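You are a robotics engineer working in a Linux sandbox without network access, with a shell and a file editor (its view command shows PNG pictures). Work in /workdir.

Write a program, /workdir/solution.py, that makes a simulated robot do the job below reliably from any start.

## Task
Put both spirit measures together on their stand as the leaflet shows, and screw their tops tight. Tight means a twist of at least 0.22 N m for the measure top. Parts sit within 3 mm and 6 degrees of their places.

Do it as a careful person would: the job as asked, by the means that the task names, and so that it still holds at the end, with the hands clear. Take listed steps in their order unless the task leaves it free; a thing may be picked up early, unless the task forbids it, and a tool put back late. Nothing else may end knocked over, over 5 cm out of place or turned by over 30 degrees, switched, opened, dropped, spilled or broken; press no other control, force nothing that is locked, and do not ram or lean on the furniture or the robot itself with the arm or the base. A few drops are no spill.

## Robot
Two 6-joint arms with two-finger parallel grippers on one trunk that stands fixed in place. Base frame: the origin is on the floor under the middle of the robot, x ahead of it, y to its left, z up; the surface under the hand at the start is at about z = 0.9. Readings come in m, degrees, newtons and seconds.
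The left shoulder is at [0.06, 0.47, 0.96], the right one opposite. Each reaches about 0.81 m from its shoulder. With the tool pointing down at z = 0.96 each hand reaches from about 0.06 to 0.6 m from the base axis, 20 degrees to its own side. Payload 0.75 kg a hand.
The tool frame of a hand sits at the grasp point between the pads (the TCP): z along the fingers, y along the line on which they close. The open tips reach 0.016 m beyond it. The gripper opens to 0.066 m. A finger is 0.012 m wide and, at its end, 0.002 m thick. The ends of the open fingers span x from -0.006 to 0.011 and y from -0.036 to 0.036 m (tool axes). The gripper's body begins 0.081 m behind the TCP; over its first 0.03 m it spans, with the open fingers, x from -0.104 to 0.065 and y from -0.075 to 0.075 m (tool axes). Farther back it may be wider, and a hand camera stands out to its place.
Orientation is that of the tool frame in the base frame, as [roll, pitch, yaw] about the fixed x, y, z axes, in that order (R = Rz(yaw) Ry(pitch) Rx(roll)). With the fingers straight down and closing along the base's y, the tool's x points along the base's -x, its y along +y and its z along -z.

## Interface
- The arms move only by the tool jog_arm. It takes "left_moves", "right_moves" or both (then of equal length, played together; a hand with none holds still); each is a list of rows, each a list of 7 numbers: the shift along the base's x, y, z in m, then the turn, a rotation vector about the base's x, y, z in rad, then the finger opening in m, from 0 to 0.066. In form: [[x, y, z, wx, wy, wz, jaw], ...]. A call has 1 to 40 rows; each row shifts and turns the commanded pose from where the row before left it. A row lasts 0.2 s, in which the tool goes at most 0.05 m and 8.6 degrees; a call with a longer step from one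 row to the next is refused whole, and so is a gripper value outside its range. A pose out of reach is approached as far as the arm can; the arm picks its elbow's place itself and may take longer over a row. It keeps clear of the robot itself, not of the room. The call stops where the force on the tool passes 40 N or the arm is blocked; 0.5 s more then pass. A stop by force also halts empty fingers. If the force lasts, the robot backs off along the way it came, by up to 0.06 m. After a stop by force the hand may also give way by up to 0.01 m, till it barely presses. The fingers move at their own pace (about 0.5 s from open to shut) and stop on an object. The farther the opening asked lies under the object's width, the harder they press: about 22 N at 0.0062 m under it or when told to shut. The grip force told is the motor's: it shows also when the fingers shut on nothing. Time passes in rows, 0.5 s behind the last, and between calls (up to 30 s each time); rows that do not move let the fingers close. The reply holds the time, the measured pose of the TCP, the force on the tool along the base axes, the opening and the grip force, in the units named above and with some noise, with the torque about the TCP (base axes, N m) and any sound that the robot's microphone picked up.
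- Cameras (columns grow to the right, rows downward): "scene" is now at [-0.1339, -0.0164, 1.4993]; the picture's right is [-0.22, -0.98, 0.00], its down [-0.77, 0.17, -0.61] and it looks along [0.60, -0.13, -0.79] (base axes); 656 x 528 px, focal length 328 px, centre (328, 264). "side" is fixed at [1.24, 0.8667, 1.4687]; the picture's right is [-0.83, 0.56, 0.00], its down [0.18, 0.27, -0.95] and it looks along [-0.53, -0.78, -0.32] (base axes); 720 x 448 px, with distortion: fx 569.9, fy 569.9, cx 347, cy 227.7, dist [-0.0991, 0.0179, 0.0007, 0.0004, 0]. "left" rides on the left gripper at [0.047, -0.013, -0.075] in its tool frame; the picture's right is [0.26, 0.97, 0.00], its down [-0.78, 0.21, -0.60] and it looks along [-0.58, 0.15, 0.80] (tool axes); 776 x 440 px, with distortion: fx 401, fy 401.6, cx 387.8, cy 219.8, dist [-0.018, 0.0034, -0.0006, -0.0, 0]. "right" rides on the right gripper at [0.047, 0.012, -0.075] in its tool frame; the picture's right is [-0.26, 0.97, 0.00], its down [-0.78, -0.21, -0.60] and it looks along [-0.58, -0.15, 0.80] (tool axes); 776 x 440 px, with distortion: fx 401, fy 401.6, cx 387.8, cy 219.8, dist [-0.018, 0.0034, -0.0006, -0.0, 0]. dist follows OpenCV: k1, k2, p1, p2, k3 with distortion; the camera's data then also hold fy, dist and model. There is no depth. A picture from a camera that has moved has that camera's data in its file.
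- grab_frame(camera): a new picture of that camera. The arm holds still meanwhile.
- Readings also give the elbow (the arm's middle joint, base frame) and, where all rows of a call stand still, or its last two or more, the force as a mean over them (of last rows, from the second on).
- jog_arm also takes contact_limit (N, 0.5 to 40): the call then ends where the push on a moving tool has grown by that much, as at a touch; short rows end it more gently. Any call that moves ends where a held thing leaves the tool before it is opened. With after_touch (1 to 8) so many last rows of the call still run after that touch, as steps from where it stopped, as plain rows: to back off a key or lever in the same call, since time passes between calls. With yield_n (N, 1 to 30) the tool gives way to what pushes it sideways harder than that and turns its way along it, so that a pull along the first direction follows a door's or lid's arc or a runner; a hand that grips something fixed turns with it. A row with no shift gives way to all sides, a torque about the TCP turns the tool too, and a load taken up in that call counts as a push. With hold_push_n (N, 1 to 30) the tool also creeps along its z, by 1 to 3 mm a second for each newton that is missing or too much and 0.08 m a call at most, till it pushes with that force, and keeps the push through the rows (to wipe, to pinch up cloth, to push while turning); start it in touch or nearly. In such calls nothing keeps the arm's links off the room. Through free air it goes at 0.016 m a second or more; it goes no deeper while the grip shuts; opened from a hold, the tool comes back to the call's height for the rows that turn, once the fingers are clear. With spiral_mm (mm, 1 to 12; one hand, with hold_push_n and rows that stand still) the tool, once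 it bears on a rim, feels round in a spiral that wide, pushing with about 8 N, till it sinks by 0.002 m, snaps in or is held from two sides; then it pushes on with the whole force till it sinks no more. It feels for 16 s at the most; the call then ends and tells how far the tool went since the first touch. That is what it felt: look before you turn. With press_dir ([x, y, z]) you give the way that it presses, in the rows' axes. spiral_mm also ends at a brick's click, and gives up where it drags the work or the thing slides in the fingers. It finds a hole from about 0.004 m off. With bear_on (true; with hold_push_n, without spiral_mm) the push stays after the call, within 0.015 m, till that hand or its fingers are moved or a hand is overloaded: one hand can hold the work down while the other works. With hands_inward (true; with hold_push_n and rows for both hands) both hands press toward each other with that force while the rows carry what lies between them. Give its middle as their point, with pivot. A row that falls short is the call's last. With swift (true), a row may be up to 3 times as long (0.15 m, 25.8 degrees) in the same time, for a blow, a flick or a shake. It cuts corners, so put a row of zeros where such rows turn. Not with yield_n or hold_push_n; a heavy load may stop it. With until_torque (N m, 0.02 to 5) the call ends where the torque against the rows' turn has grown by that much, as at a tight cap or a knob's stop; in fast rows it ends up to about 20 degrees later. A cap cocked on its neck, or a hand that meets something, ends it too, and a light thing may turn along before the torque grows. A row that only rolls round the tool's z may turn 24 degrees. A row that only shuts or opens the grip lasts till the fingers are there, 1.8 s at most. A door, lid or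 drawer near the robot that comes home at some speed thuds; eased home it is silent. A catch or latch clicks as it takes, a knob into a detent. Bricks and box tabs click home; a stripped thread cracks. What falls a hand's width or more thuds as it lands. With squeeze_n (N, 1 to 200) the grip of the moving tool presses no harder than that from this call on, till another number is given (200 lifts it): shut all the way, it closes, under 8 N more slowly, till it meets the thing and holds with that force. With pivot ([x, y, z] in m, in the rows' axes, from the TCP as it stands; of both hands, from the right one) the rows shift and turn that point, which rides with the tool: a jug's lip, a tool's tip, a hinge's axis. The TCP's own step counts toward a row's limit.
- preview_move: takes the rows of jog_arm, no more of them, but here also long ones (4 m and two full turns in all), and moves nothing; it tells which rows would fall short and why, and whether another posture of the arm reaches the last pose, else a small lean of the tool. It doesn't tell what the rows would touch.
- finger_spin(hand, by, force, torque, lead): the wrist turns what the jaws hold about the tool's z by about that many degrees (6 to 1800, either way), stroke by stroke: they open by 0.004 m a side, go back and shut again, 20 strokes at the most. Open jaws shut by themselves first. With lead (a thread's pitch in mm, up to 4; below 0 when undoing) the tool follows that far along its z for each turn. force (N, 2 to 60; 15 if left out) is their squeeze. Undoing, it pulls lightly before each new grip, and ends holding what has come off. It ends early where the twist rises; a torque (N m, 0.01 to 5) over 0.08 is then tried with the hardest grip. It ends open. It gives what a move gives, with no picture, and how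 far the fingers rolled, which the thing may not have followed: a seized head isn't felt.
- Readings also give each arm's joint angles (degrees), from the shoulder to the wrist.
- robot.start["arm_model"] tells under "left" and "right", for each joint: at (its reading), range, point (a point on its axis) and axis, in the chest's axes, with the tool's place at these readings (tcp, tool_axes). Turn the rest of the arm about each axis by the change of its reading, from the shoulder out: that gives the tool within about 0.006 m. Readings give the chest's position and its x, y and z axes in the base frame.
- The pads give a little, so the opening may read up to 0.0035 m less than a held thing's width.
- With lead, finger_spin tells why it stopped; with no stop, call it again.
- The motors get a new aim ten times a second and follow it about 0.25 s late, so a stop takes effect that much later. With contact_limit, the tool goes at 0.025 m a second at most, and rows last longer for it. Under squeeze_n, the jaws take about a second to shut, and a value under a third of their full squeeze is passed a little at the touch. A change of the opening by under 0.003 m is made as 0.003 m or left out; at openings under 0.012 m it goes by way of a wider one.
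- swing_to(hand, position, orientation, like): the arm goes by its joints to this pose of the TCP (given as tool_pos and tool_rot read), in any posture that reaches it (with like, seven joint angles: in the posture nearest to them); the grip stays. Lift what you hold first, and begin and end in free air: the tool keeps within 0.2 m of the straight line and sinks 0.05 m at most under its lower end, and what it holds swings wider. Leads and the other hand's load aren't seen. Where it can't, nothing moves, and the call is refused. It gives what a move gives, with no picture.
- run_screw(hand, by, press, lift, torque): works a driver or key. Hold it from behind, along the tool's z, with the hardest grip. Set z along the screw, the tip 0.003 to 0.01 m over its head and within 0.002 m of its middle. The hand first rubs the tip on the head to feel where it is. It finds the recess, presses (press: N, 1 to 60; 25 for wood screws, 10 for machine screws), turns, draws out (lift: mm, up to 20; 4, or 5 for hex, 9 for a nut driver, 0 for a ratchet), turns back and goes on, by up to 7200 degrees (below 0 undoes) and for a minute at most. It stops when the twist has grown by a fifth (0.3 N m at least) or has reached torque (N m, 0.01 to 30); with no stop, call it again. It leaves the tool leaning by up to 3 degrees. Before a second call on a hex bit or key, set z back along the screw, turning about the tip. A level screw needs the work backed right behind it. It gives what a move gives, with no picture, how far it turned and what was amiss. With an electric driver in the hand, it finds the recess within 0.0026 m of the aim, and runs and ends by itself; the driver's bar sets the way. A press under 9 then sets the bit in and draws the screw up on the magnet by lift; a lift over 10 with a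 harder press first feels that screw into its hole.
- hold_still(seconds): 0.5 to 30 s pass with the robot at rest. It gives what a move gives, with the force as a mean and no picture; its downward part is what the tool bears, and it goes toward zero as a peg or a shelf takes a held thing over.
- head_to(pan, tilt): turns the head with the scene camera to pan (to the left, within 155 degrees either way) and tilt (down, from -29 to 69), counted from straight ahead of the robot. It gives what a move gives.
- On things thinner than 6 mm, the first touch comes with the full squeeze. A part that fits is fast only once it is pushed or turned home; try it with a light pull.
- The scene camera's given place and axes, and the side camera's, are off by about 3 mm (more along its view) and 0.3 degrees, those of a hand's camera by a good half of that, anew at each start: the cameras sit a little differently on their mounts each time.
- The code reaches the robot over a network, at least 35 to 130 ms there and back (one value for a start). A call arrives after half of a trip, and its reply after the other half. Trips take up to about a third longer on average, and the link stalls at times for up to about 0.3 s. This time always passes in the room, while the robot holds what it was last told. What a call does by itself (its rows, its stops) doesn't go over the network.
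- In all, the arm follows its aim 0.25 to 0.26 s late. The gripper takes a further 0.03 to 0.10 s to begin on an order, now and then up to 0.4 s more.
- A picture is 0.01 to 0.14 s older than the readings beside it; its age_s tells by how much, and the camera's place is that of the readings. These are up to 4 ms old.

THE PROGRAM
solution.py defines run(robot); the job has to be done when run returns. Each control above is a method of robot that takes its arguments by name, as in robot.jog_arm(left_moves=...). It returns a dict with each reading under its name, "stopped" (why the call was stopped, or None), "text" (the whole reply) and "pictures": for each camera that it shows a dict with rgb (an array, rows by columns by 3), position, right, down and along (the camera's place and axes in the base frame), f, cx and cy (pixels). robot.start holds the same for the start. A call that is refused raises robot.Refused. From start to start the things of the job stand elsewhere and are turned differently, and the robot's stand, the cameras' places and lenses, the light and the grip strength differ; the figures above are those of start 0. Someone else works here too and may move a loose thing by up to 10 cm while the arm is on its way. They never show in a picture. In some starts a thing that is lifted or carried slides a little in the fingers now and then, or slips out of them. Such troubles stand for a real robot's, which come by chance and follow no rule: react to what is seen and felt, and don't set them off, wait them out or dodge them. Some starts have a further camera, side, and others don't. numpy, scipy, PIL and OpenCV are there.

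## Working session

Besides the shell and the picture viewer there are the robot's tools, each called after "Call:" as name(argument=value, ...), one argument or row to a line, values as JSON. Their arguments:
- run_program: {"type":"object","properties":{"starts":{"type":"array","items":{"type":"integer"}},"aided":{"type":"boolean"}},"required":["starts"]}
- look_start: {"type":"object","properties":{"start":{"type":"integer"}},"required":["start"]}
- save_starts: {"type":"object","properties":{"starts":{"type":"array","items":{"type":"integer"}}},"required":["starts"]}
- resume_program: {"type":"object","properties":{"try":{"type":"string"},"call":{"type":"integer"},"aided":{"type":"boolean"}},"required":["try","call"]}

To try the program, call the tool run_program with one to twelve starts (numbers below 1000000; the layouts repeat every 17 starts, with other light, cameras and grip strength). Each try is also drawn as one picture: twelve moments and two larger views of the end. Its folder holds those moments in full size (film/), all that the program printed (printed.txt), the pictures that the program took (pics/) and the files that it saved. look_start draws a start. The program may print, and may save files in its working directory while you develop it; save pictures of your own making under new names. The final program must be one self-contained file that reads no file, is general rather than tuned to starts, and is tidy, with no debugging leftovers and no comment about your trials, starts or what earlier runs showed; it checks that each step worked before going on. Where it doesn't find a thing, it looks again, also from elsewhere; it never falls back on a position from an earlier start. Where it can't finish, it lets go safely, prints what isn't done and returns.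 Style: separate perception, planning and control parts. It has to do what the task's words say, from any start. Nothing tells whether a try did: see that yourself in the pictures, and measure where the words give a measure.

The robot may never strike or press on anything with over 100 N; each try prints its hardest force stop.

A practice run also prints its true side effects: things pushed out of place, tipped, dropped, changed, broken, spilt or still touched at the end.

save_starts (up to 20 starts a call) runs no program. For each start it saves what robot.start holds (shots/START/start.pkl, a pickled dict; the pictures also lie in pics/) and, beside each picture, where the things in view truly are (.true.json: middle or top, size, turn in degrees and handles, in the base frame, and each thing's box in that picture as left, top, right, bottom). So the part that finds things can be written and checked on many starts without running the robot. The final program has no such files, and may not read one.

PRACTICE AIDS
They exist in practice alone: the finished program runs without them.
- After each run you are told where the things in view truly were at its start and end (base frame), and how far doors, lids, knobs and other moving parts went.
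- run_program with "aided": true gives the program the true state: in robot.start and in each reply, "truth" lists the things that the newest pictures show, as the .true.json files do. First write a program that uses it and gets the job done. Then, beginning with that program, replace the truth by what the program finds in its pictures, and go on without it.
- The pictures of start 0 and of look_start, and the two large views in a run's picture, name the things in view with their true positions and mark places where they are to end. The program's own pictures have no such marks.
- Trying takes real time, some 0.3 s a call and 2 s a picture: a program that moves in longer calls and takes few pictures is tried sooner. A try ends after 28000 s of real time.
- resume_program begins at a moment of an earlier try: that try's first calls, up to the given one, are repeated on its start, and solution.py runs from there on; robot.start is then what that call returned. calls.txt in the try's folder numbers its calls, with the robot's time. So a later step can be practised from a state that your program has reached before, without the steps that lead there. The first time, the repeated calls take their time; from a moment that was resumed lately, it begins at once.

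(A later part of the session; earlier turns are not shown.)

```bash
cd /workdir; cat src/e_plan.py
```

```text
# ======================================================================================
# Planning
# ======================================================================================

REACH = 0.585                   # from shoulder to wrist, with the elbow still a little bent
SKIM = 0.998                    # height of the TCP at which the fingers clear the loose parts
CRUISE = 1.11                   # the same for the stand
JOINT_LIMITS = np.array([(-100, 100), (-40, 78), (0, 160), (-120, 120), (12, 120), (-165, 165)]) * DEG
TILTS = np.array([0, 10, 20, 30, 35]) * DEG
YAWS = np.array([0, 15, -15, 30, -30, 45, -45, 60, -60, 75, -75, 90, -90, 110, -110]) * DEG
TWISTS = np.array([0, 18, -18, 36, -36]) * DEG     # of the fingers against a bar's wings
SLACK = 3 * MM                  # by how much margins may shrink once a part is in the fingers
DRAG_REACH = 0.655              # from the shoulder to a rod by which the stand can be drawn


def stretch_of(hand, tools):
    return length(tools[..., :3, 3] - WRIST_TO_TCP * tools[..., :3, 2] - SHOULDER[hand])


def elbow_in(hand, joints):
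    """Whether the elbow keeps from swinging out to the side of the robot, where a wall may be."""
    behind = 0.3 * np.sin(11.3 * DEG - joints[..., 1]) + 0.03
    return np.maximum(behind, 0) * np.sin(joints[..., 0]) * -np.sign(SHOULDER[hand][1]) < 0.11


def reachable(hand, tools, slack=0.0):
    joints, give = inverse_kinematics(SHOULDER[hand], tools), 15 * max(slack, 0)
    within = ((joints > JOINT_LIMITS[:, 0] - give) & (joints < JOINT_LIMITS[:, 1] + give)).all(-1)
    return (stretch_of(hand, tools) <= REACH + 2 * slack) & within & elbow_in(hand, joints)


def bearing(hand, point):
    return np.arctan2(point[1] - SHOULDER[hand][1], point[0] - SHOULDER[hand][0])


def stance_of(hand, tool):
    """A pose as bearing, distance and height from the shoulder, yaw against the bearing, and tilt."""
    x, y, z = tool[:3, 3]
    yaw, course = np.arctan2(-tool[0, 1], tool[1, 1]), bearing(hand, (x, y))
    tilt = np.arctan2(tool[0, 2] * np.cos(yaw) + tool[1, 2] * np.sin(yaw), -tool[2, 2])
    return np.array([course, length(tool[:2, 3] - SHOULDER[hand][:2]), z, wrap(yaw - course), tilt])


def tool_of(hand, stance):
    course, distance, z, yaw, tilt = stance
    x, y = SHOULDER[hand][:2] + distance * np.array([np.cos(course), np.sin(course)])
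    return pose((x, y, z), pointing(course + yaw, tilt))


def drawn_in(hand, stance):
    """The stance, moved towards the shoulder or away from it as far as is needed to reach it."""
    _, distance, z, yaw, tilt = stance
    rise = z + WRIST_TO_TCP * np.cos(tilt) - SHOULDER[hand][2]
    lean = WRIST_TO_TCP * np.sin(tilt)
    farthest = lean * np.cos(yaw) + np.sqrt((REACH + 0.005) ** 2 - rise ** 2 - (lean * np.sin(yaw)) ** 2)
    stance = np.r_[stance[0], min(distance, farthest), stance[2:]]
    while stance[1] < farthest and not elbow_in(hand, inverse_kinematics(SHOULDER[hand], tool_of(hand, stance))):
        stance[1] += 0.005
    return stance


def arch(hand, start, goal, height):
    """Poses that lead up from the start, across at a height and down to the goal."""
    first, last = stance_of(hand, start), stance_of(hand, goal)
    high = [drawn_in(hand, np.r_[end[:2], max(end[2], height), end[3:]]) for end in (first, last)]
    poses = []
    for a, b in zip([first] + high, high + [last]):
        scale = np.array([0.025 / max(a[1], b[1]), 0.025, 0.02, 7 * DEG, 5 * DEG])
        count = int(np.ceil(length((b - a) / scale) - 0.1))
        poses += [tool_of(hand, drawn_in(hand, a + (b - a) * min((k + 1) / count, 1)))
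                  for k in range(count and count + 1)]
    return poses[:-1] + [goal]


def between(start, end, step=0.02):
    """Poses along the straight line from one pose to another, both included."""
    change = difference(start, end)
    count = int(max(length(change[:3]) / step, length(change[3:]) / (5 * DEG))) + 1
    return [nudged(start, change * k / count) for k in range(count + 1)]


def swivel(hand, start, goal):
    """Poses between two that lie close together, with the wrist rolling the way that its joint allows."""
    first, last = stance_of(hand, start), stance_of(hand, goal)
    return [tool_of(hand, stance) for stance in np.linspace(first, last, int(abs(last - first)[3] / (8 * DEG)) + 2)[1:]]


def parking(hand):
    return tool_of(hand, (0, 0.2, 1.15, 0, 0))


def vantage(point, yaw, tilt, height, angle=22 * DEG):
    """The pose, at a given height, from which the camera sees a point at an angle off the fingers' line."""
    rotation = pointing(yaw, tilt)
    lens = rotation @ LENS
    ahead = (height + lens[2] - point[2]) * np.tan(tilt + angle)
    return pose((*(point[:2] - lens[:2] - ahead * np.array([np.cos(yaw), np.sin(yaw)])), height), rotation)


def grasp_of(kind, tilt, twist=0.0):
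    """The tool's pose in the frame of a part that it grips."""
    rotation = pointing(twist, tilt)
    pad = PAD * (kind is not TOP, 1, 1)     # a top has to sit on the axis about which the wrist rolls
    height = kind.grip[0] * MM + (kind is not RING) * 3 * MM * np.sin(tilt)
    return pose(np.array([0, 0, height]) - rotation @ pad, rotation)


def tilts_for(kind):
    return TILTS[:1] if kind is TOP else TILTS


def opening_for(kind):
    return min(kind.width + 0.022, FULL_OPENING)


@dataclass
class Pick:
    hand: str
    thing: Thing
    grasp: np.ndarray           # the tool's pose in the thing's frame
    spin: float                 # turn of that frame about its axis, for round things
    hover: np.ndarray = None    # the tool's pose for a last look at the thing
    cost: float = 0.0

    @property
    def frame(self):
        return self.thing.frame @ pose(rotation=turn(2, self.spin))

    @property
    def style(self):
        """What is the same for all picks that leave the thing sitting in a hand in the same way."""
        return self.hand, self.grasp.round(4).tobytes()


@dataclass
class Mounting:
    spin: float                 # turn of the part against the stand
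    release: float              # height of the part at which it is let go
    hover: np.ndarray           # the tool's pose for a last look at part and stand
    cost: float


@dataclass
class Haul:
    places: list                # that the stand goes through
    rod: Rod                    # by which it is moved first
    shift: np.ndarray           # of that rod

    def sweep(self, margin=0.0):
        """Points that cover the table over which the stand slides."""
        plan = np.stack(np.meshgrid(np.linspace(-1, 1, 15) * (0.095 + margin),
                                    np.linspace(-1, 1, 7) * (0.035 + margin), [0]), -1).reshape(-1, 3)
        return np.vstack([apply(on_table(place), plan)[:, :2] for place in self.places[::-2]])


class Planner:
    """Chooses poses and paths that are within reach and touch nothing."""

    def __init__(self, bench):
        self.bench = bench
        self.unrest = 0         # grows with setbacks, so that other ways are tried
        self.chance = np.random.default_rng(0)

    def strain(self, hand, tool):
        """A cost for poses with the wrist twisted or the arm stretched."""
        return (0.5 * abs(stance_of(hand, tool)[3]) + max(stretch_of(hand, tool) - 0.55, 0) / 0.04
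                + 0.3 * self.unrest * self.chance.random())

    def clearance(self, hand, tools, solids, points, load=()):
        """The least distance of the forearm, a load and solids that ride with the tool from points and the room."""
        least = 0.05
        for tool in tools:
            near = points[length(points - tool[:3, 3]) < 0.33]
            joints = inverse_kinematics(SHOULDER[hand], tool)
            wrist = tool[:3, 3] - WRIST_TO_TCP * tool[:3, 2]
            forearm = (turn(2, joints[0]) @ turn(1, joints[1] + joints[2]))[:, 2]
            beside = near - wrist - np.clip((near - wrist) @ forearm, -FOREARM, 0)[:, None] * forearm
            local = apply(inverse(tool), near)
            gaps = [solid.distance(local) for solid in solids] + [length(beside) - FOREARM_RADIUS]
            if load:
                kind, held = load
                gaps += [solid.distance(apply(inverse(held), local)) for solid in kind.shape]
            body = apply(tool, np.vstack([box.corners for box in GRIPPER_BODY]))
            gaps += [body[:, 2] - TABLE, self.bench.span + 0.012 - np.abs(body[:, 1])]
            least = min(gap.min(initial=least) for gap in gaps)
        return least

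    def obstacles(self, *but):
        """Points on all things on the table, leaving out some loose things or rods with their parts."""
        bench = self.bench
        if bench.stand is None:
            return np.zeros((0, 3))
        own = [STAND.shape[0].skin(8 * MM)] + [self.stack_skin(rod) for rod in RODS if rod not in but]
        points = [apply(bench.stand.frame, np.vstack(own))]
        points += [apply(thing.frame, thing.kind.skin) for thing in bench.loose
                   if thing not in but and not (thing.rod and thing.rod in but)]
        return np.vstack(points + [apply(on_table(place), RAILS) for place in bench.holders])

    def stack_skin(self, rod):
        return np.vstack([skin(rod.shape, 4 * MM)]
                         + [kind.skin + rod.at(rod.seats[kind]) for kind in self.bench.stacks[rod]])

    def route(self, hand, start, goal, opening, load=()):
        """The lowest arch from one pose to another that keeps well clear of everything."""
        solids, points = fingers(opening) + GRIPPER_BODY, self.obstacles()
        needed = min(0.018, self.clearance(hand, [start, goal], solids, points, load) - 0.002)
        routes = []
        for height in (0, SKIM + 0.015, 1.06, CRUISE, CRUISE + 0.03):
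            poses = arch(hand, start, goal, height)
            routes.append((self.clearance(hand, poses, solids, points, load), poses))
            if routes[-1][0] >= needed:
                return poses
        return max(routes, key=lambda route: route[0])[1]

    def hover(self, hand, point, radius, yaws, tilt, heights, load=(), angle=22 * DEG):
        """The first pose, over the given yaws and heights, with a free view of what lies within a radius of a point."""
        solids, points = fingers(FULL_OPENING) + GRIPPER_BODY, self.obstacles()
        others = cKDTree(points[length(points[:, :2] - point[:2]) > radius])
        for share, yaw, height in itertools.product((1, 0.5, 0), yaws, heights):
            tool = vantage(point, yaw, share * tilt, height, angle)
            if (reachable(hand, tool) and others.query(np.linspace(point, apply(tool, LENS), 30))[0].min() > 0.012
                    and self.clearance(hand, [tool], solids, points, load) > 0.012):
                return tool
        return None

    def lookouts(self, point, radius, hand=None, heights=(CRUISE,)):
        """Hands and their poses from which a point and its surroundings are seen, from several sides."""
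        hands = sorted(HANDS, key=lambda other: length(point - SHOULDER[other]) - (other == hand))
        for hand, yaw in itertools.product(hands, np.roll(YAWS[[0, 3, 4, 7, 8]], self.unrest)):
            tool = self.hover(hand, point, radius, [bearing(hand, point) + yaw], 20 * DEG, heights, angle=27 * DEG)
            if tool is not None:
                yield hand, tool

    def first_looks(self, hand):
        """Poses from which a hand sees the stand (the first two) and its own side of the table."""
        side, stand = np.sign(SHOULDER[hand][1]), self.bench.stand.place
        looks = [(stand[:2] - back * np.array([np.cos(yaw), np.sin(yaw)]), yaw, tilt) for yaw, back, tilt in
                 ((-50 * DEG * side, 0.13, 15 * DEG), (-5 * DEG * side, 0.12, 10 * DEG))]
        looks += [((stand[0] - back, y * side), 0.0, 15 * DEG)
                  for back, y in ((0.22, 0.17), (0.06, 0.2), (0.06, 0.5), (0.22, 0.5))]
        tools = [pose((*spot, CRUISE), pointing(yaw, tilt)) for spot, yaw, tilt in looks]
        return [tool_of(hand, drawn_in(hand, stance_of(hand, tool))) for tool in tools]

    def picks(self, thing, tilts=TILTS, hands=HANDS):
        """The ways of picking a thing up, the easiest first."""
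        kind, frame = thing.kind, thing.frame
        points, options = self.obstacles(thing), []
        points = points[points[:, 2] > frame[2, 3] + MM]
        solids = fingers(opening_for(kind)) + GRIPPER_BODY
        for hand, tilt in itertools.product(hands, tilts):
            if kind.period:
                turns = itertools.product((0, np.pi), TWISTS)
            elif thing.on_rails:
                along = min(self.bench.holders, key=thing.distance)[2] - heading(frame)
                turns = [(along, 0.0), (along + np.pi, 0.0)]    # the fingers close in between the rails
            else:
                turns = [(bearing(hand, frame[:3, 3]) + offset - heading(frame), 0.0) for offset in YAWS]
            for spin, twist in turns:
                pick = Pick(hand, thing, grasp_of(kind, tilt, twist), spin)
                tool = pick.frame @ pick.grasp
                tools = np.array(between(tool, raised(tool, max(kind.height + LEAD_IN, thing.lift)), 0.03))
                if reachable(hand, tools).all():
                    pick.cost = self.strain(hand, tool) + abs(tilt - 12 * DEG)
                    options.append((pick, tools, heading(pick.frame) + twist, tilt))
        for pick, tools, yaw, tilt in sorted(options, key=lambda option: option[0].cost):
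            if self.clearance(pick.hand, tools, solids, points) > 0.006:
                middle = apply(frame, (0, 0, kind.height / 2))
                yaws = np.r_[yaw, bearing(pick.hand, middle) + YAWS[[0, 3, 4, 7, 8]]]
                radius = 0.035 if thing.on_rails or thing.rod else kind.radius + 2 * MM
                pick.hover = self.hover(pick.hand, middle, radius, yaws, tilt, (SKIM, 1.05, CRUISE))
                if pick.hover is not None:
                    yield pick

    def can_pick(self, thing, hands=HANDS):
        return next(self.picks(thing, hands=hands), None) is not None

    def over_rod(self, rod, height, spin):
        """The frame of a part that is centred on a rod."""
        return self.bench.stand.frame @ pose(rod.at(height), turn(2, spin))

    def mounting(self, hand, kind, held, rod, slack=0.0):
        """The easiest way of lowering a held part onto a rod, or None."""
        stand, grasp, best = self.bench.stand.frame, inverse(held), None
        others, own = self.obstacles(rod), apply(stand, self.stack_skin(rod))
        others = others[others[:, 2] > TABLE + 0.023]
        solids = fingers(kind.width + 0.012) + GRIPPER_BODY
        facing = bearing(hand, apply(stand, rod.at(0))) - heading(stand) - np.arctan2(-grasp[0, 1], grasp[1, 1])
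        for spin in (0.0, np.pi) if kind.period else facing + YAWS:
            high = self.over_rod(rod, rod.summit(kind) + LEAD_IN, spin) @ grasp
            cost = self.strain(hand, high)
            if best and cost > best.cost or not reachable(hand, high, slack):
                continue
            for release in rod.seats[kind] + np.arange(0, (10 if kind is SPRING else 7) * MM + slack, 3 * MM):
                low = self.over_rod(rod, release, spin) @ grasp
                if self.clearance(hand, [low], GRIPPER_BODY, own) > 2 * MM:
                    break
            else:
                continue
            cost += (release - rod.seats[kind]) / 0.02
            tools = np.array(between(low, high, 0.03))
            if best and cost > best.cost or not reachable(hand, tools, slack).all():
                continue
            if self.clearance(hand, tools, solids, others) > 0.007 - slack:
                course, _, height, yaw, tilt = stance_of(hand, high)
                hover = self.hover(hand, apply(stand, rod.at(0.022)), 0.16, (course + yaw, course), tilt,
                                   (height, height + 0.03), (kind, held))
                best = best if hover is None else Mounting(spin, release, hover, cost)
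        return best

    def mounting_as_held(self, hand, kind, held, rod):
        return self.mounting(hand, kind, held, rod) or self.mounting(hand, kind, held, rod, SLACK)

    def mounters(self, kind, rod):
        """The hands that could put a part of this kind on a rod."""
        grasps = [grasp_of(kind, tilt, twist) for tilt in tilts_for(kind) for twist in TWISTS[:5 if kind.period else 1]]
        return [hand for hand in HANDS if any(self.mounting(hand, kind, inverse(grasp), rod) for grasp in grasps)]

    def direct(self, thing, rod):
        """The easiest pick from which a thing can go straight onto its rod, or None."""
        mountings, best, lowest = {}, None, np.inf
        for pick in self.picks(thing, tilts_for(thing.kind)):
            if pick.cost > lowest:
                break
            if pick.style not in mountings:
                mountings[pick.style] = self.mounting(pick.hand, thing.kind, inverse(pick.grasp), rod)
            mounting = mountings[pick.style]
            if mounting and pick.cost + mounting.cost < lowest:
                best, lowest = pick, pick.cost + mounting.cost
        return best

    def spots(self, thing, hand, avoid):
        """Bare places with room for a thing, well spread; those that are roomy and near a hand first."""
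        bench, spots = self.bench, []
        taken = np.vstack([self.obstacles(thing)[:, :2], *avoid])
        room = cKDTree(taken).query(bench.bare)[0] - thing.kind.width / 2
        inland = cKDTree(bench.unknown).query(bench.bare)[0] - thing.kind.radius
        fits = (room > 0.022) & (inland > 0.005)
        far = np.maximum(length(bench.bare - SHOULDER[hand][:2]), 0.42)
        cost = (3 * far + length(bench.bare - thing.place[:2]) - 5 * np.minimum(room, 0.05)
                - 6 * np.minimum(inland, 0.025) + 0.25 * (length(bench.bare - self.meeting_place()) < 0.09))
        for spot in bench.bare[fits][np.argsort(cost[fits])]:
            if all(length(spot - other) > 0.025 for other in spots):
                spots.append(spot)
        return spots

    def meeting_place(self):
        """The point of the table that both hands reach best."""
        inland = self.bench.bare[cKDTree(self.bench.unknown).query(self.bench.bare)[0] > 0.035]
        return inland[np.max([length(inland - SHOULDER[hand][:2]) for hand in HANDS], 0).argmin()]

    def can_set_down(self, hand, kind, held, frame, points, slack=0.0):
        tool, solids = frame @ inverse(held), fingers(kind.width + 0.014) + GRIPPER_BODY
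        tools = np.array(between(tool, raised(tool, 0.06), 0.03))
        return (reachable(hand, tools, slack).all()
                and self.clearance(hand, tools, solids, points, (kind, held)) > 0.01 - slack)

    def settings_down(self, hand, kind, held, spot, points):
        """The frames in which a held part can be set down on a spot, the easiest first."""
        grasp = inverse(held)
        for spin in bearing(hand, spot) - np.arctan2(-grasp[0, 1], grasp[1, 1]) + YAWS[[0, 3, 4, 7, 8]]:
            if self.can_set_down(hand, kind, held, on_table((*spot, spin)), points):
                yield on_table((*spot, spin))

    def setting_down(self, hand, kind, held, wanted=None):
        """The wanted frame if a held part can be set down in it, or else some other one, or None."""
        points = self.obstacles()
        if wanted is not None and self.can_set_down(hand, kind, held, wanted, points, SLACK):
            return wanted
        thing = Thing(kind, self.bench.stand.place if wanted is None else place_of(wanted), UPRIGHT)
        return next((frame for spot in self.spots(thing, hand, ())
                     for frame in self.settings_down(hand, kind, held, spot, points)), None)

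    def ferry(self, thing, hand, useful, avoid=()):
        """A pick, and a frame towards a hand in which the thing is of use; None if there are none."""
        picks, points, kind = {}, self.obstacles(thing), thing.kind
        for pick in self.picks(thing):
            picks.setdefault(pick.style, pick)

        def moves(spot):
            return ((pick, frame) for pick in picks.values()
                    for frame in self.settings_down(pick.hand, kind, inverse(pick.grasp), spot, points))

        options = (move for spot in self.spots(thing, hand, avoid)
                   for move in itertools.islice(moves(spot), 5 if kind.period else 1))
        for pick, frame in itertools.islice(options, 100 if kind.period else 30):
            with self.bench.supposing(thing, place_of(frame)):
                if useful(thing):
                    return pick, frame
        return None

    def search_points(self, near, views):
        """Points of the table to be searched: first those near some places that the views have not covered."""
        bench = self.bench
        depths = [thing.place[0] for thing in bench.loose + [bench.stand]]
        xs = np.arange(max(np.mean(depths) - 0.18, 0.2), np.mean(depths) + 0.26, 0.03)
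        ys = np.arange(-bench.span - 0.12, bench.span + 0.12, 0.03)
        points = np.stack(np.meshgrid(xs, ys, [TABLE]), -1).reshape(-1, 3)
        points = points[STAND.shape[0].distance(apply(inverse(bench.stand.frame), points)) > 0.01]
        covered = np.any([bench.covers(view, points) for view in views], 0)
        return points[np.argsort(cKDTree(near).query(points[:, :2])[0] + 0.15 * covered)]

    def far_rod(self, hand):
        return max(RODS, key=lambda rod: length(apply(self.bench.stand.frame, rod.at(0)) - SHOULDER[hand]))

    def main_hand(self):
        """The hand on whose side most of the parts lie."""
        return HANDS[int(np.mean([thing.place[1] for thing in self.bench.loose] or [0]) < 0)]

    def within_reach(self, hand, place, margin=0.0):
        """Whether a hand could screw the tops onto a stand at this place."""
        tips = apply(on_table(place), [rod.at(rod.tip + LEAD_IN) for rod in RODS])
        tools = pose(tips, turn(2, bearing(hand, place))) @ grasp_of(TOP, 0.0)
        return reachable(hand, tools, -margin / 2).all()

    def in_the_way(self, haul):
        swept = cKDTree(haul.sweep())
        return [thing for thing in self.bench.loose if not thing.rod
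                and swept.query(apply(thing.frame, thing.kind.skin)[:, :2])[0].min() < 0.02]

    def haul(self, hand):
        """The easiest way of sliding the stand into a hand's reach, or None.

        The near rod is drawn along a straight line. While the hand cannot get at that rod,
        the stand is first pushed lengthwise by its far one.
        """
        bench, options, shoulder = self.bench, [], SHOULDER[hand][:2]
        far = self.far_rod(hand)
        near = next(rod for rod in RODS if rod is not far)
        back, front = (apply(bench.stand.frame, rod.at(0))[:2] for rod in (far, near))
        pushes = np.arange(30)[:, None] * 0.01 * (front - back) / length(front - back)
        push = pushes[np.argmax(length(front + pushes - shoulder) < DRAG_REACH)]
        way_in, unknown = trail(bench.stand.place, far, push), cKDTree(bench.unknown)
        for course in bearing(hand, front + push) + np.pi + np.arange(-80, 81, 4) * DEG:
            step = 0.01 * np.array([np.cos(course), np.sin(course)])
            places = trail(way_in[-1], near, 40 * step)
            steps = next((k for k, place in enumerate(places) if self.within_reach(hand, place, 0.015)), None)
            if steps:
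                first = (far, push * (1 + 0.01 / length(push))) if push.any() else (near, steps * step)
                haul = Haul(way_in + places[1:steps + 1], *first)
                swept = haul.sweep()
                strays = (unknown.query(swept)[0] < 0.008).sum() / 3
                strays += sum((length(swept - place[:2]) < 0.055).sum() for place in bench.holders)
                swing = abs(wrap(haul.places[-1][2] - np.pi / 2, np.pi))
                options.append((strays + len(self.in_the_way(haul)) + 2 * swing + 0.15 * steps, haul))
        return min(options, key=lambda option: option[0])[1] if options else None

    def pull(self, rod, shift):
        """How to draw a rod along, or some of the way: the hand, its way in to the grip, and the shift."""
        bench, options = self.bench, []
        here, tilt = apply(bench.stand.frame, rod.at(0)), TILTS[-1]
        grasp = shifted(grasp_of(STAND, tilt), (0, 0, 10 * MM) if bench.stacks[rod] else (4 * MM, 0, 0))
        course = np.arctan2(shift[1], shift[0])
        for share, hand, offset in itertools.product((1, 0.5), HANDS, YAWS[:13]):
            move, yaw = np.r_[shift, 0] * share * min(1, 0.12 / length(shift)), bearing(hand, here) + offset
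            tool = pose(here, turn(2, yaw)) @ grasp
            back = shifted(tool, -0.05 * turn(2, yaw)[:, 0])
            way_in = [raised(back, 0.05), back] + between(back, tool)
            way_out = between(tool, shifted(tool, move)) + [shifted(step, move) for step in way_in]
            if reachable(hand, np.array(way_in + way_out)).all():
                slippery = abs(np.cos(course - yaw))        # along the fingers, the rod is held by friction alone
                options.append((self.strain(hand, tool) + 1.5 * slippery - 2 * share, hand, way_in, way_out, move))
        solids = fingers(0.03) + GRIPPER_BODY
        own, others, loose = apply(bench.stand.frame, self.stack_skin(rod)), self.obstacles(rod), self.obstacles(*RODS)
        for _, hand, way_in, way_out, move in sorted(options, key=lambda option: option[0]):
            if (self.clearance(hand, way_in, solids, others) > 0.004
                    and self.clearance(hand, way_in, GRIPPER_BODY, own) > 0.006
                    and self.clearance(hand, way_out, solids, loose) > 0.006):
                return hand, way_in, move
        return None
```

```bash
cd /workdir; cat src/d_world.py src/d_world2.py
```

```text
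def on_table(place):
    place = np.asarray(place, float)
    return pose(place * (1, 1, 0) + (0, 0, TABLE), turn(2, place[..., 2]))


def place_of(frame):
    return np.r_[frame[:2, 3], heading(frame)]


def trail(place, rod, shift):
    """The places that the stand goes through when one rod is drawn along: it swings round like a trailer."""
    point, yaw, places = apply(on_table(place), rod.at(0))[:2], place[2], [place]
    count = int(np.ceil(length(shift) / 0.01))
    for _ in range(count):
        point = point + shift / count
        yaw += np.sign(rod.offset) * (shift / count) @ turn(2, yaw)[:2, 1] / 0.147
        places.append(np.r_[point - rod.offset * turn(2, yaw)[:2, 0], yaw])
    return places


def told_pose(reply, hand):
    rotation = Rotation.from_euler("xyz", reply[hand + "_tool_rot"], degrees=True)
    return pose(reply[hand + "_tool_pos"], rotation.as_matrix())


@dataclass(eq=False)
class Thing:
    """Something that stands on the table."""
    kind: Kind
    place: np.ndarray           # x, y and heading
    rest: np.ndarray            # its frame as seen from that place
    rod: Rod = None             # the rod on which it has got stuck, if any

    @property
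    def oriented(self):
        """Whether its heading shows."""
        return bool(self.kind.period) or abs(self.rest[2, 2]) < 0.99

    @property
    def on_rails(self):
        return self.rest is ON_RAILS

    @property
    def lift(self):
        """How far it has to be raised before it may be moved sideways."""
        return self.rod.summit(self.kind) + LEAD_IN - self.rest[2, 3] if self.rod else 0.035

    def distance(self, point):
        return length(self.place[:2] - point[:2])

    @property
    def frame(self):
        return on_table(self.place) @ self.rest


@dataclass
class Sighting:
    hand: str
    joints: np.ndarray
    thing: Thing                # None for the hand's own fingers
    frame: np.ndarray
    evidence: np.ndarray


class Rig:
    """Learns how the arms truly stand from what their cameras see.

    Each arm has 15 unknowns: six joint offsets, the shift of its shoulder, and the nudge of its
    camera on the hand. They are solved for together with the places of all things sighted.
    """

    SPREAD = np.r_[[0.02, 0.007, 0.007, 0.05, 0.025, 0.03], [4 * MM] * 3, [2 * MM] * 3, [0.004] * 3]
    FLOOR = np.diag(np.r_[[0.15 * MM] * 3, [0.002] * 3] ** 2)

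    def __init__(self, start):
        self.mount = {hand: inverse(told_pose(start, hand)) @ View(start["pictures"][hand]).told
                      for hand in HANDS}
        self.errors = {hand: np.zeros(15) for hand in HANDS}
        self.sightings = []

    def true_tool(self, hand, joints):
        errors = self.errors[hand]
        return forward_kinematics(SHOULDER[hand] + errors[6:9], joints + errors[:6])

    def joints_for(self, hand, tool):
        errors = self.errors[hand]
        return inverse_kinematics(SHOULDER[hand] + errors[6:9], tool) - errors[:6]

    def camera_on_hand(self, hand):
        return nudged(self.mount[hand], self.errors[hand][9:])

    def joints_of(self, view):
        return inverse_kinematics(SHOULDER[view.hand], view.told @ inverse(self.mount[view.hand]))

    def camera(self, view):
        if view.hand is None:
            return view.told
        return self.true_tool(view.hand, self.joints_of(view)) @ self.camera_on_hand(view.hand)

    def record(self, view, thing, fit):
        root = fit.evidence[:, :6]
        damping = np.linalg.cholesky(np.eye(6) + root @ self.FLOOR @ root.T)
        self.sightings.append(Sighting(view.hand, self.joints_of(view), thing, fit.frame,
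                                       np.linalg.solve(damping, fit.evidence)))

    def forget(self, thing):
        self.sightings = [s for s in self.sightings if s.thing is not thing]

    def _misfit(self, errors, places):
        """For each sighting, with its own row of unknowns: six residuals in standard deviations."""
        seen = self.sightings
        shoulders = np.array([SHOULDER[s.hand] for s in seen]) + errors[:, 6:9]
        tools = forward_kinematics(shoulders, np.array([s.joints for s in seen]) + errors[:, :6])
        cameras = tools @ nudged(np.array([self.mount[s.hand] for s in seen]), errors[:, 9:])
        frames = on_table(places) @ np.array([s.thing.rest if s.thing else np.eye(4) for s in seen])
        frames = np.where(np.array([s.thing is None for s in seen])[:, None, None], tools, frames)
        steps = difference(np.array([s.frame for s in seen]), inverse(cameras) @ frames)
        evidence = np.array([s.evidence for s in seen])
        return np.einsum("nij,nj->ni", evidence[..., :6], steps) - evidence[..., 6]

    def adjust(self, rounds=4):
        """Robust least squares over all sightings; returns how badly each of them fits."""
        things = list(dict.fromkeys(s.thing for s in self.sightings))
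        values = np.concatenate([self.errors[hand] for hand in HANDS]
                                + [thing.place if thing else np.zeros(3) for thing in things])
        columns = np.array([np.r_[15 * HANDS.index(s.hand) + np.arange(15),
                                  30 + 3 * things.index(s.thing) + np.arange(3)] for s in self.sightings])
        freedom = [(0.1, 0.1, 0.2 if thing and thing.oriented else 1e-6) for thing in things]
        stiffness = np.concatenate([self.SPREAD, self.SPREAD] + freedom) ** -2.0
        for tolerance in np.geomspace(3.0 ** (rounds - 2), 3, rounds):
            own = values[columns]
            misfit = self._misfit(own[:, :15], own[:, 15:])
            slopes = np.zeros((len(own), 6, len(values)))
            for k, probe in enumerate(np.eye(18) * 1e-6):
                changed = self._misfit(own[:, :15] + probe[:15], own[:, 15:] + probe[15:])
                slopes[np.arange(len(own)), :, columns[:, k]] = (changed - misfit) / 1e-6
            weights = 1 / np.sqrt(1 + (length(misfit) / tolerance) ** 2)
            slopes = (slopes * weights[:, None, None]).reshape(-1, len(values))
            pull = slopes.T @ (misfit * weights[:, None]).ravel()
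            pull[:30] += stiffness[:30] * values[:30]
            values = values - np.linalg.solve(slopes.T @ slopes + np.diag(stiffness), pull)
        self.errors = dict(zip(HANDS, values[:30].reshape(2, 15)))
        for thing, place in zip(things, values[30:].reshape(-1, 3)):
            if thing:
                thing.place = place
        return length(self._misfit(values[columns][:, :15], values[columns][:, 15:]))


class Bench:
    """What is known about the table: the stand, the parts on its rods, and the loose parts."""

    def __init__(self, rig):
        self.rig = rig
        self.stand = None
        self.loose = []
        self.stacks = {rod: [] for rod in RODS}
        self.holders = []       # places of the rails on which the seal rings are laid out
        self.bare = None        # points where the table may be used
        self.unknown = None     # points where it may not
        self.span = 0.605       # how far to either side the room is known to be free

    @contextmanager
    def supposing(self, thing, place):
        """Lets a thing stand upright at another place for a while."""
        before = thing.place, thing.rest
        thing.place, thing.rest = place, UPRIGHT
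        try:
            yield
        finally:
            thing.place, thing.rest = before

    def seen_from(self, view, frame):
        return inverse(self.rig.camera(view)) @ frame

    def assembly(self):
        """The shape of the stand with the parts on its rods, but for the clear ones."""
        return STAND.shape + [solid for rod in RODS for kind in self.stacks[rod] if kind is not rod.chamber
                              for solid in moved(kind.shape, rod.at(rod.seats[kind]))]

    def behind_stand(self, view):
        """The view, with the stand and its parts counted among what blocks it."""
        return view.behind(self.assembly(), self.seen_from(view, self.stand.frame))

    def behind_others(self, view, thing):
        """The view, with the stand and the neighbours of a thing counted among what blocks it."""
        view = self.behind_stand(view)
        for other in self.loose:
            if other is not thing and other.distance(thing.place) < 0.12:
                view = view.behind(other.kind.envelope, self.seen_from(view, other.frame))
        return view

    def of_kind(self, kind):
        return [thing for thing in self.loose if thing.kind is kind]

    def missing(self, kind):
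        return kind.count - len(self.of_kind(kind)) - sum(kind in stack for stack in self.stacks.values())

    # ---- the stand

    def find_stand(self, view):
        """Searches the table for the stand; one that was known keeps facing the same way."""
        finds = search_table(view, self.rig.camera(view), STAND, UPRIGHT, (0.2, -0.4), (0.75, 0.4), keep=3)
        if not finds or finds[0][0] < (0.45 if self.stand else 0.7):
            return False
        place = finds[0][1].place
        if self.stand:
            place[2] = self.stand.place[2] + wrap(place[2] - self.stand.place[2], np.pi)
        self.stand = Thing(STAND, place, UPRIGHT)
        return True

    def learn_fingers(self, view):
        """Sights the hand's own fingers, which tells how the camera sits on it."""
        frame = inverse(self.rig.camera_on_hand(view.hand))
        fit = locate(view.unblocked(), [FingerTips(view.opening)], frame, doubt_of(frame, 2 * MM, 0.004))
        if fit.support > 0.7:
            self.rig.record(view, None, fit)
            self.rig.adjust()

    def learn_arm(self, view):
        """Sights the stand with an arm whose errors may still be large."""
        frame = self.seen_from(view, self.stand.frame)
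        swing = np.vstack([np.cross(np.eye(3), frame[:3, 3] + (0, 0, 0.08)).T, np.eye(3)])
        known = any(s.hand == view.hand and s.thing for s in self.rig.sightings)
        doubt = swing @ swing.T * (0.02 if known else 0.035) ** 2 + doubt_of(frame, 0.005, 0.003, 0.02)
        fit = locate(view, STAND.shape, frame, doubt, trials=12000)
        if fit.support > 0.6:
            self.rig.record(view, self.stand, fit)
            self.rig.adjust(6)
        return fit.support > 0.6

    def face_stand(self, views):
        """Settles which of the rods is the tall one; tells whether the stand had to be turned round."""
        tip = [Tube(SHORT_ROD.tip / MM + 3, TALL_ROD.tip / MM, 3)]
        lead = 0
        for view in views:
            for side in (1, -1):
                frame = self.seen_from(view, self.stand.frame @ pose((side * TALL_ROD.offset, 0, 0)))
                fit = fit_shape(view, tip, frame, doubt_of(frame, 0.5 * MM, 0.005), (4, 3, 2))
                lead += side * (fit.support - 0.4) * (fit.share > 0.6)
        self.stand.place[2] += np.pi * (lead < 0)
        return lead < 0

    def fit_stand(self, view, shift, spin):
        frame = self.seen_from(view, self.stand.frame)
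        doubt = doubt_of(frame, (shift, shift, 0.7 * MM), 0.2 * DEG, spin)
        return locate(view, self.assembly(), frame, doubt, trials=int(400 * shift / MM), starts=2 + (shift > 3 * MM))

    def rods_moved(self, view, fit):
        """By how much a fit has the rods away from where they were thought to be."""
        rods = [rod.at(0.1) for rod in RODS]
        return length((apply(self.rig.camera(view) @ fit.frame, rods) - apply(self.stand.frame, rods))[:, :2]).max()

    def track_stand(self, view):
        """Sights the stand near its known place; tells whether it is there."""
        fit = self.fit_stand(view, 1.5 * MM, 0.7 * DEG)
        if fit.support < 0.6:
            fit = max(fit, self.fit_stand(view, 10 * MM, 7 * DEG), key=lambda fit: fit.support)
        if fit.support < 0.5 or fit.share < 0.4:
            return False
        if self.rods_moved(view, fit) > 1.5 * MM:
            self.stand = Thing(STAND, place_of(self.rig.camera(view) @ fit.frame), UPRIGHT)
        self.rig.record(view, self.stand, fit)
        self.rig.adjust(3)
        return True

    def stand_in_place(self, view):
        """Whether a picture that shows only some of the stand agrees with its known place."""
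        fit = self.fit_stand(view, 1.5 * MM, 0.7 * DEG)
        return fit.share < 0.1 or fit.support > 0.3 and self.rods_moved(view, fit) < 6 * MM

    def dragged(self, rod, shift):
        self.stand = Thing(STAND, trail(self.stand.place, rod, shift)[-1], UPRIGHT)

    def sight_mounted(self, view, kind, rod):
        """Fits a part on its rod, seated or not: its merit, and its frame as seen from its seat."""
        seat = self.seen_from(view, self.stand.frame @ pose(rod.at(rod.seats[kind])))
        view, spin = self.behind_stand(view), 6 * DEG if kind.period else 0.01 * DEG
        tilt = 10 * DEG if kind is RING else 3 * DEG
        fit = locate(view, kind.shape, seat, doubt_of(seat, (0.7 * MM, 0.7 * MM, 2 * MM), 1.5 * DEG, spin), 800, 2)
        for lift in sorted({min(max(rim - rod.seats[kind], 0), 0.03) for rim in rod.rims(kind)} | {6 * MM}):
            doubt = doubt_of(seat, (1.5 * MM, 1.5 * MM, 4 * MM), tilt, 3 * spin)
            high = locate(view, kind.shape, seat @ pose((0, 0, lift)), doubt, 2000, 2)
            fit = high if high.support > fit.support + 0.08 and high.share > 0.3 else fit
        return fit.support / kind.contrast * (fit.share > 0.3), inverse(seat) @ fit.frame

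    def note_stuck(self, kind, rod, frame):
        """Counts a part that is on its rod, but not on its seat, among the loose ones."""
        frame = self.stand.frame @ pose(rod.at(rod.seats[kind])) @ frame
        self.loose.append(Thing(kind, place_of(frame), pose((0, 0, frame[2, 3] - TABLE)), rod))

    # ---- parts in the hand

    def sight_held(self, view, kind, held):
        """A held part's frame in the tool's axes as the picture has it."""
        camera = self.rig.camera_on_hand(view.hand)
        frame, axes = inverse(camera) @ held, inverse(camera)
        fits = []
        for shift, tilt in ((0.7 * MM, 1.2 * DEG), (3 * MM, 6 * DEG)):
            doubt = doubt_of(axes, (shift, 0.3 * MM, shift), (0.4 * DEG, tilt), 0.4 * DEG)
            doubt += doubt_of(frame, 0, 0, 2 * tilt * bool(kind.period))
            fits.append(locate(view, kind.gripped, frame, doubt, trials=1500, starts=2))
        steady, slid = fits
        return camera @ (slid if slid.support > steady.support + 0.08 else steady).frame

    # ---- loose parts

    def sight(self, view, thing, spread=3 * MM):
        """Fits a loose thing near its known place; returns the merit and the fit."""
        spin = 4 * DEG if thing.oriented else 0.01 * DEG
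        doubt = doubt_of(self.seen_from(view, pose()), (spread, spread, 1.5 * MM), 0.5 * DEG, spin)
        fit = locate(view, thing.kind.shape, self.seen_from(view, thing.frame), doubt, trials=500, starts=1)
        return merit_of(view, thing, fit), fit

    def seen_in_place(self, view, thing):
        """The fit of a thing whose outline shows at its known place, better than a lookalike's; or None."""
        view = self.behind_others(view, thing)
        rivals = [Thing(kind, thing.place, thing.rest) for kind in lookalikes(thing.kind)]
        fit, *others = [self.sight(view, guess)[1] for guess in [thing] + rivals]
        needed = max([0.6] + [other.support / rival.kind.contrast - 0.15 for rival, other in zip(rivals, others)])
        return fit if fit.support > needed * thing.kind.contrast and fit.share > 0.3 else None

    def confirm(self, view, thing):
        """Sights a thing from close by; if it is not there, it is struck off."""
        fit = self.seen_in_place(view, thing)
        if fit is None:
            self.loose.remove(thing)
            return False
        if thing.distance((self.rig.camera(view) @ fit.frame @ inverse(thing.rest))[:3, 3]) > 2 * MM:
            self.rig.forget(thing)
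        if not thing.rod:
            self.rig.record(view, thing, fit)
            self.rig.adjust(3)
        return True

    def review(self, view, point):
        """Looks for parts that have been moved into the surroundings of a point; tells whether there are any."""
        camera, free, changed = self.rig.camera(view), self.behind_stand(view), False
        for thing in [thing for thing in self.loose if thing.distance(point) < 0.2 and not thing.rod]:
            low = np.maximum(point[:2] - 0.1, thing.place[:2] - 0.11)
            high = np.minimum(point[:2] + 0.1, thing.place[:2] + 0.11)
            for merit, found in search_table(free, camera, thing.kind, thing.rest, low, high, keep=3):
                strange = all(other.distance(found.place) > 0.015 for other in self.loose)
                if merit > 0.8 and strange and not self.seen_in_place(view, thing):
                    self.rig.forget(thing)
                    thing.place, changed = found.place, True
        return changed

    def discover(self, views, low, high, needed=0.8):
        """Adds the missing parts that the views agree on; returns those that they leave in doubt."""
        views = [self.behind_stand(view) for view in views]
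        finds = [find for view in views for kind in PARTS if self.missing(kind) for rest in rests_of(kind)
                 for find in search_table(view, self.rig.camera(view), kind, rest, low, high) if find[0] > 0.55]
        looks = {}
        for _, thing in sorted(finds, key=lambda find: -find[0]):
            if not any(other.kind is thing.kind and other.rest is thing.rest and other.distance(thing.place) < 0.012
                       for other in looks):
                looks[thing] = []
        for view, thing in itertools.product(views, looks):
            frame = self.seen_from(view, thing.frame)
            if length(frame[:3, 3]) < 0.55 and view.shows(apply(frame, thing.kind.skin)).mean() > 0.5:
                looks[thing].append((view, *self.sight(view, thing)))
        ranked = sorted(looks, key=lambda thing: -rating(looks[thing]))
        for thing in ranked:
            if rating(looks[thing]) > needed and self.lacks(thing):
                self.loose.append(thing)
                for view, merit, fit in looks[thing]:
                    if merit > 0.7:
                        self.rig.record(view, thing, fit)
        self.rig.adjust(5)
        self.span = max([self.span] + [abs(thing.place[1]) + 0.065 for thing in self.loose])
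        self._note_holders()
        return [thing for thing in ranked if rating(looks[thing]) > 0.5 and self.lacks(thing)]

    def lacks(self, thing):
        """Whether such a part is missing, and its place is not taken."""
        room = min(thing.kind.radius, 0.02) - 0.005
        return self.missing(thing.kind) and all(other.distance(thing.place) > min(other.kind.radius, 0.02) + room
                                                for other in self.loose)

    def _note_holders(self):
        rings = [thing.place[:2] for thing in self.loose if thing.on_rails]
        along = self.holders[0][2] if self.holders else np.pi / 2
        if len(rings) == 2:
            self.holders, along = [], np.arctan2(*(rings[0] - rings[1])[::-1])
        self.holders += [np.r_[ring, along] for ring in rings
                         if all(length(ring - place[:2]) > 0.01 for place in self.holders)]

    def covers(self, view, points):
        """Which of some points of the table the view shows well enough to find a part there."""
        into, view = inverse(self.rig.camera(view)), self.behind_stand(view)
        corners = np.array([(1, 1, 0), (1, -1, 1), (-1, -1, 0), (-1, 1, 1)]) * 0.018
        return np.all([view.shows(apply(into, points + corner)) for corner in corners]
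                      + [length(apply(into, points)) < 0.42], 0)

    def chart(self, views):
        """Marks out the bare table among the parts."""
        known = np.vstack([apply(thing.frame, thing.kind.skin)[:, :2] for thing in self.loose + [self.stand]])
        grid = np.stack(np.meshgrid(np.arange(10, 85), np.arange(-85, 86)), -1).reshape(-1, 2) * 0.01
        middles = [thing.place[:2] for thing in self.loose] + list(apply(self.stand.frame, STAND.skin)[:, :2])
        sides = ConvexHull(middles).equations
        among = (grid @ sides[:, :2].T + sides[:, 2]).max(1) < 0.022
        plain = cKDTree(known).query(grid)[0] < 0.02
        for view in views:
            points = apply(inverse(self.rig.camera(view)), np.c_[grid, np.full(len(grid), TABLE)])
            tints = view.tints_at(points)
            plain |= view.shows(points) & (points[:, 2] > 0.05) & (tints[:, 0] > -0.5) & (length(tints[:, 1:]) < 0.06)
        self.bare, self.unknown = grid[among & plain], grid[~(among & plain)]


def seated(kind, frame):
    """Whether a part's frame, as seen from its seat, is low, level and straight enough."""
    askew = abs(wrap(heading(frame), kind.period)) if kind.period else 0
    return frame[2, 3] < 2.5 * MM and frame[2, 2] > np.cos(6 * DEG) and askew < 4 * DEG


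def rating(looks):
    """The mean merit of some looks at a thing, the near and free ones counting most."""
    merits = [merit for _, merit, _ in looks] + [0.4]
    return np.average(merits, weights=[fit.share * 0.3 / length(fit.frame[:3, 3]) for _, _, fit in looks] + [0.25])


def lookalikes(kind):
    return [other for other in PARTS if other is not kind and not other.period
            and length(np.subtract(other.colour, kind.colour) / kind.spread) < 3]


def rests_of(kind):
    return [ON_RAILS, UPRIGHT] if kind is RING else [UPRIGHT]
```

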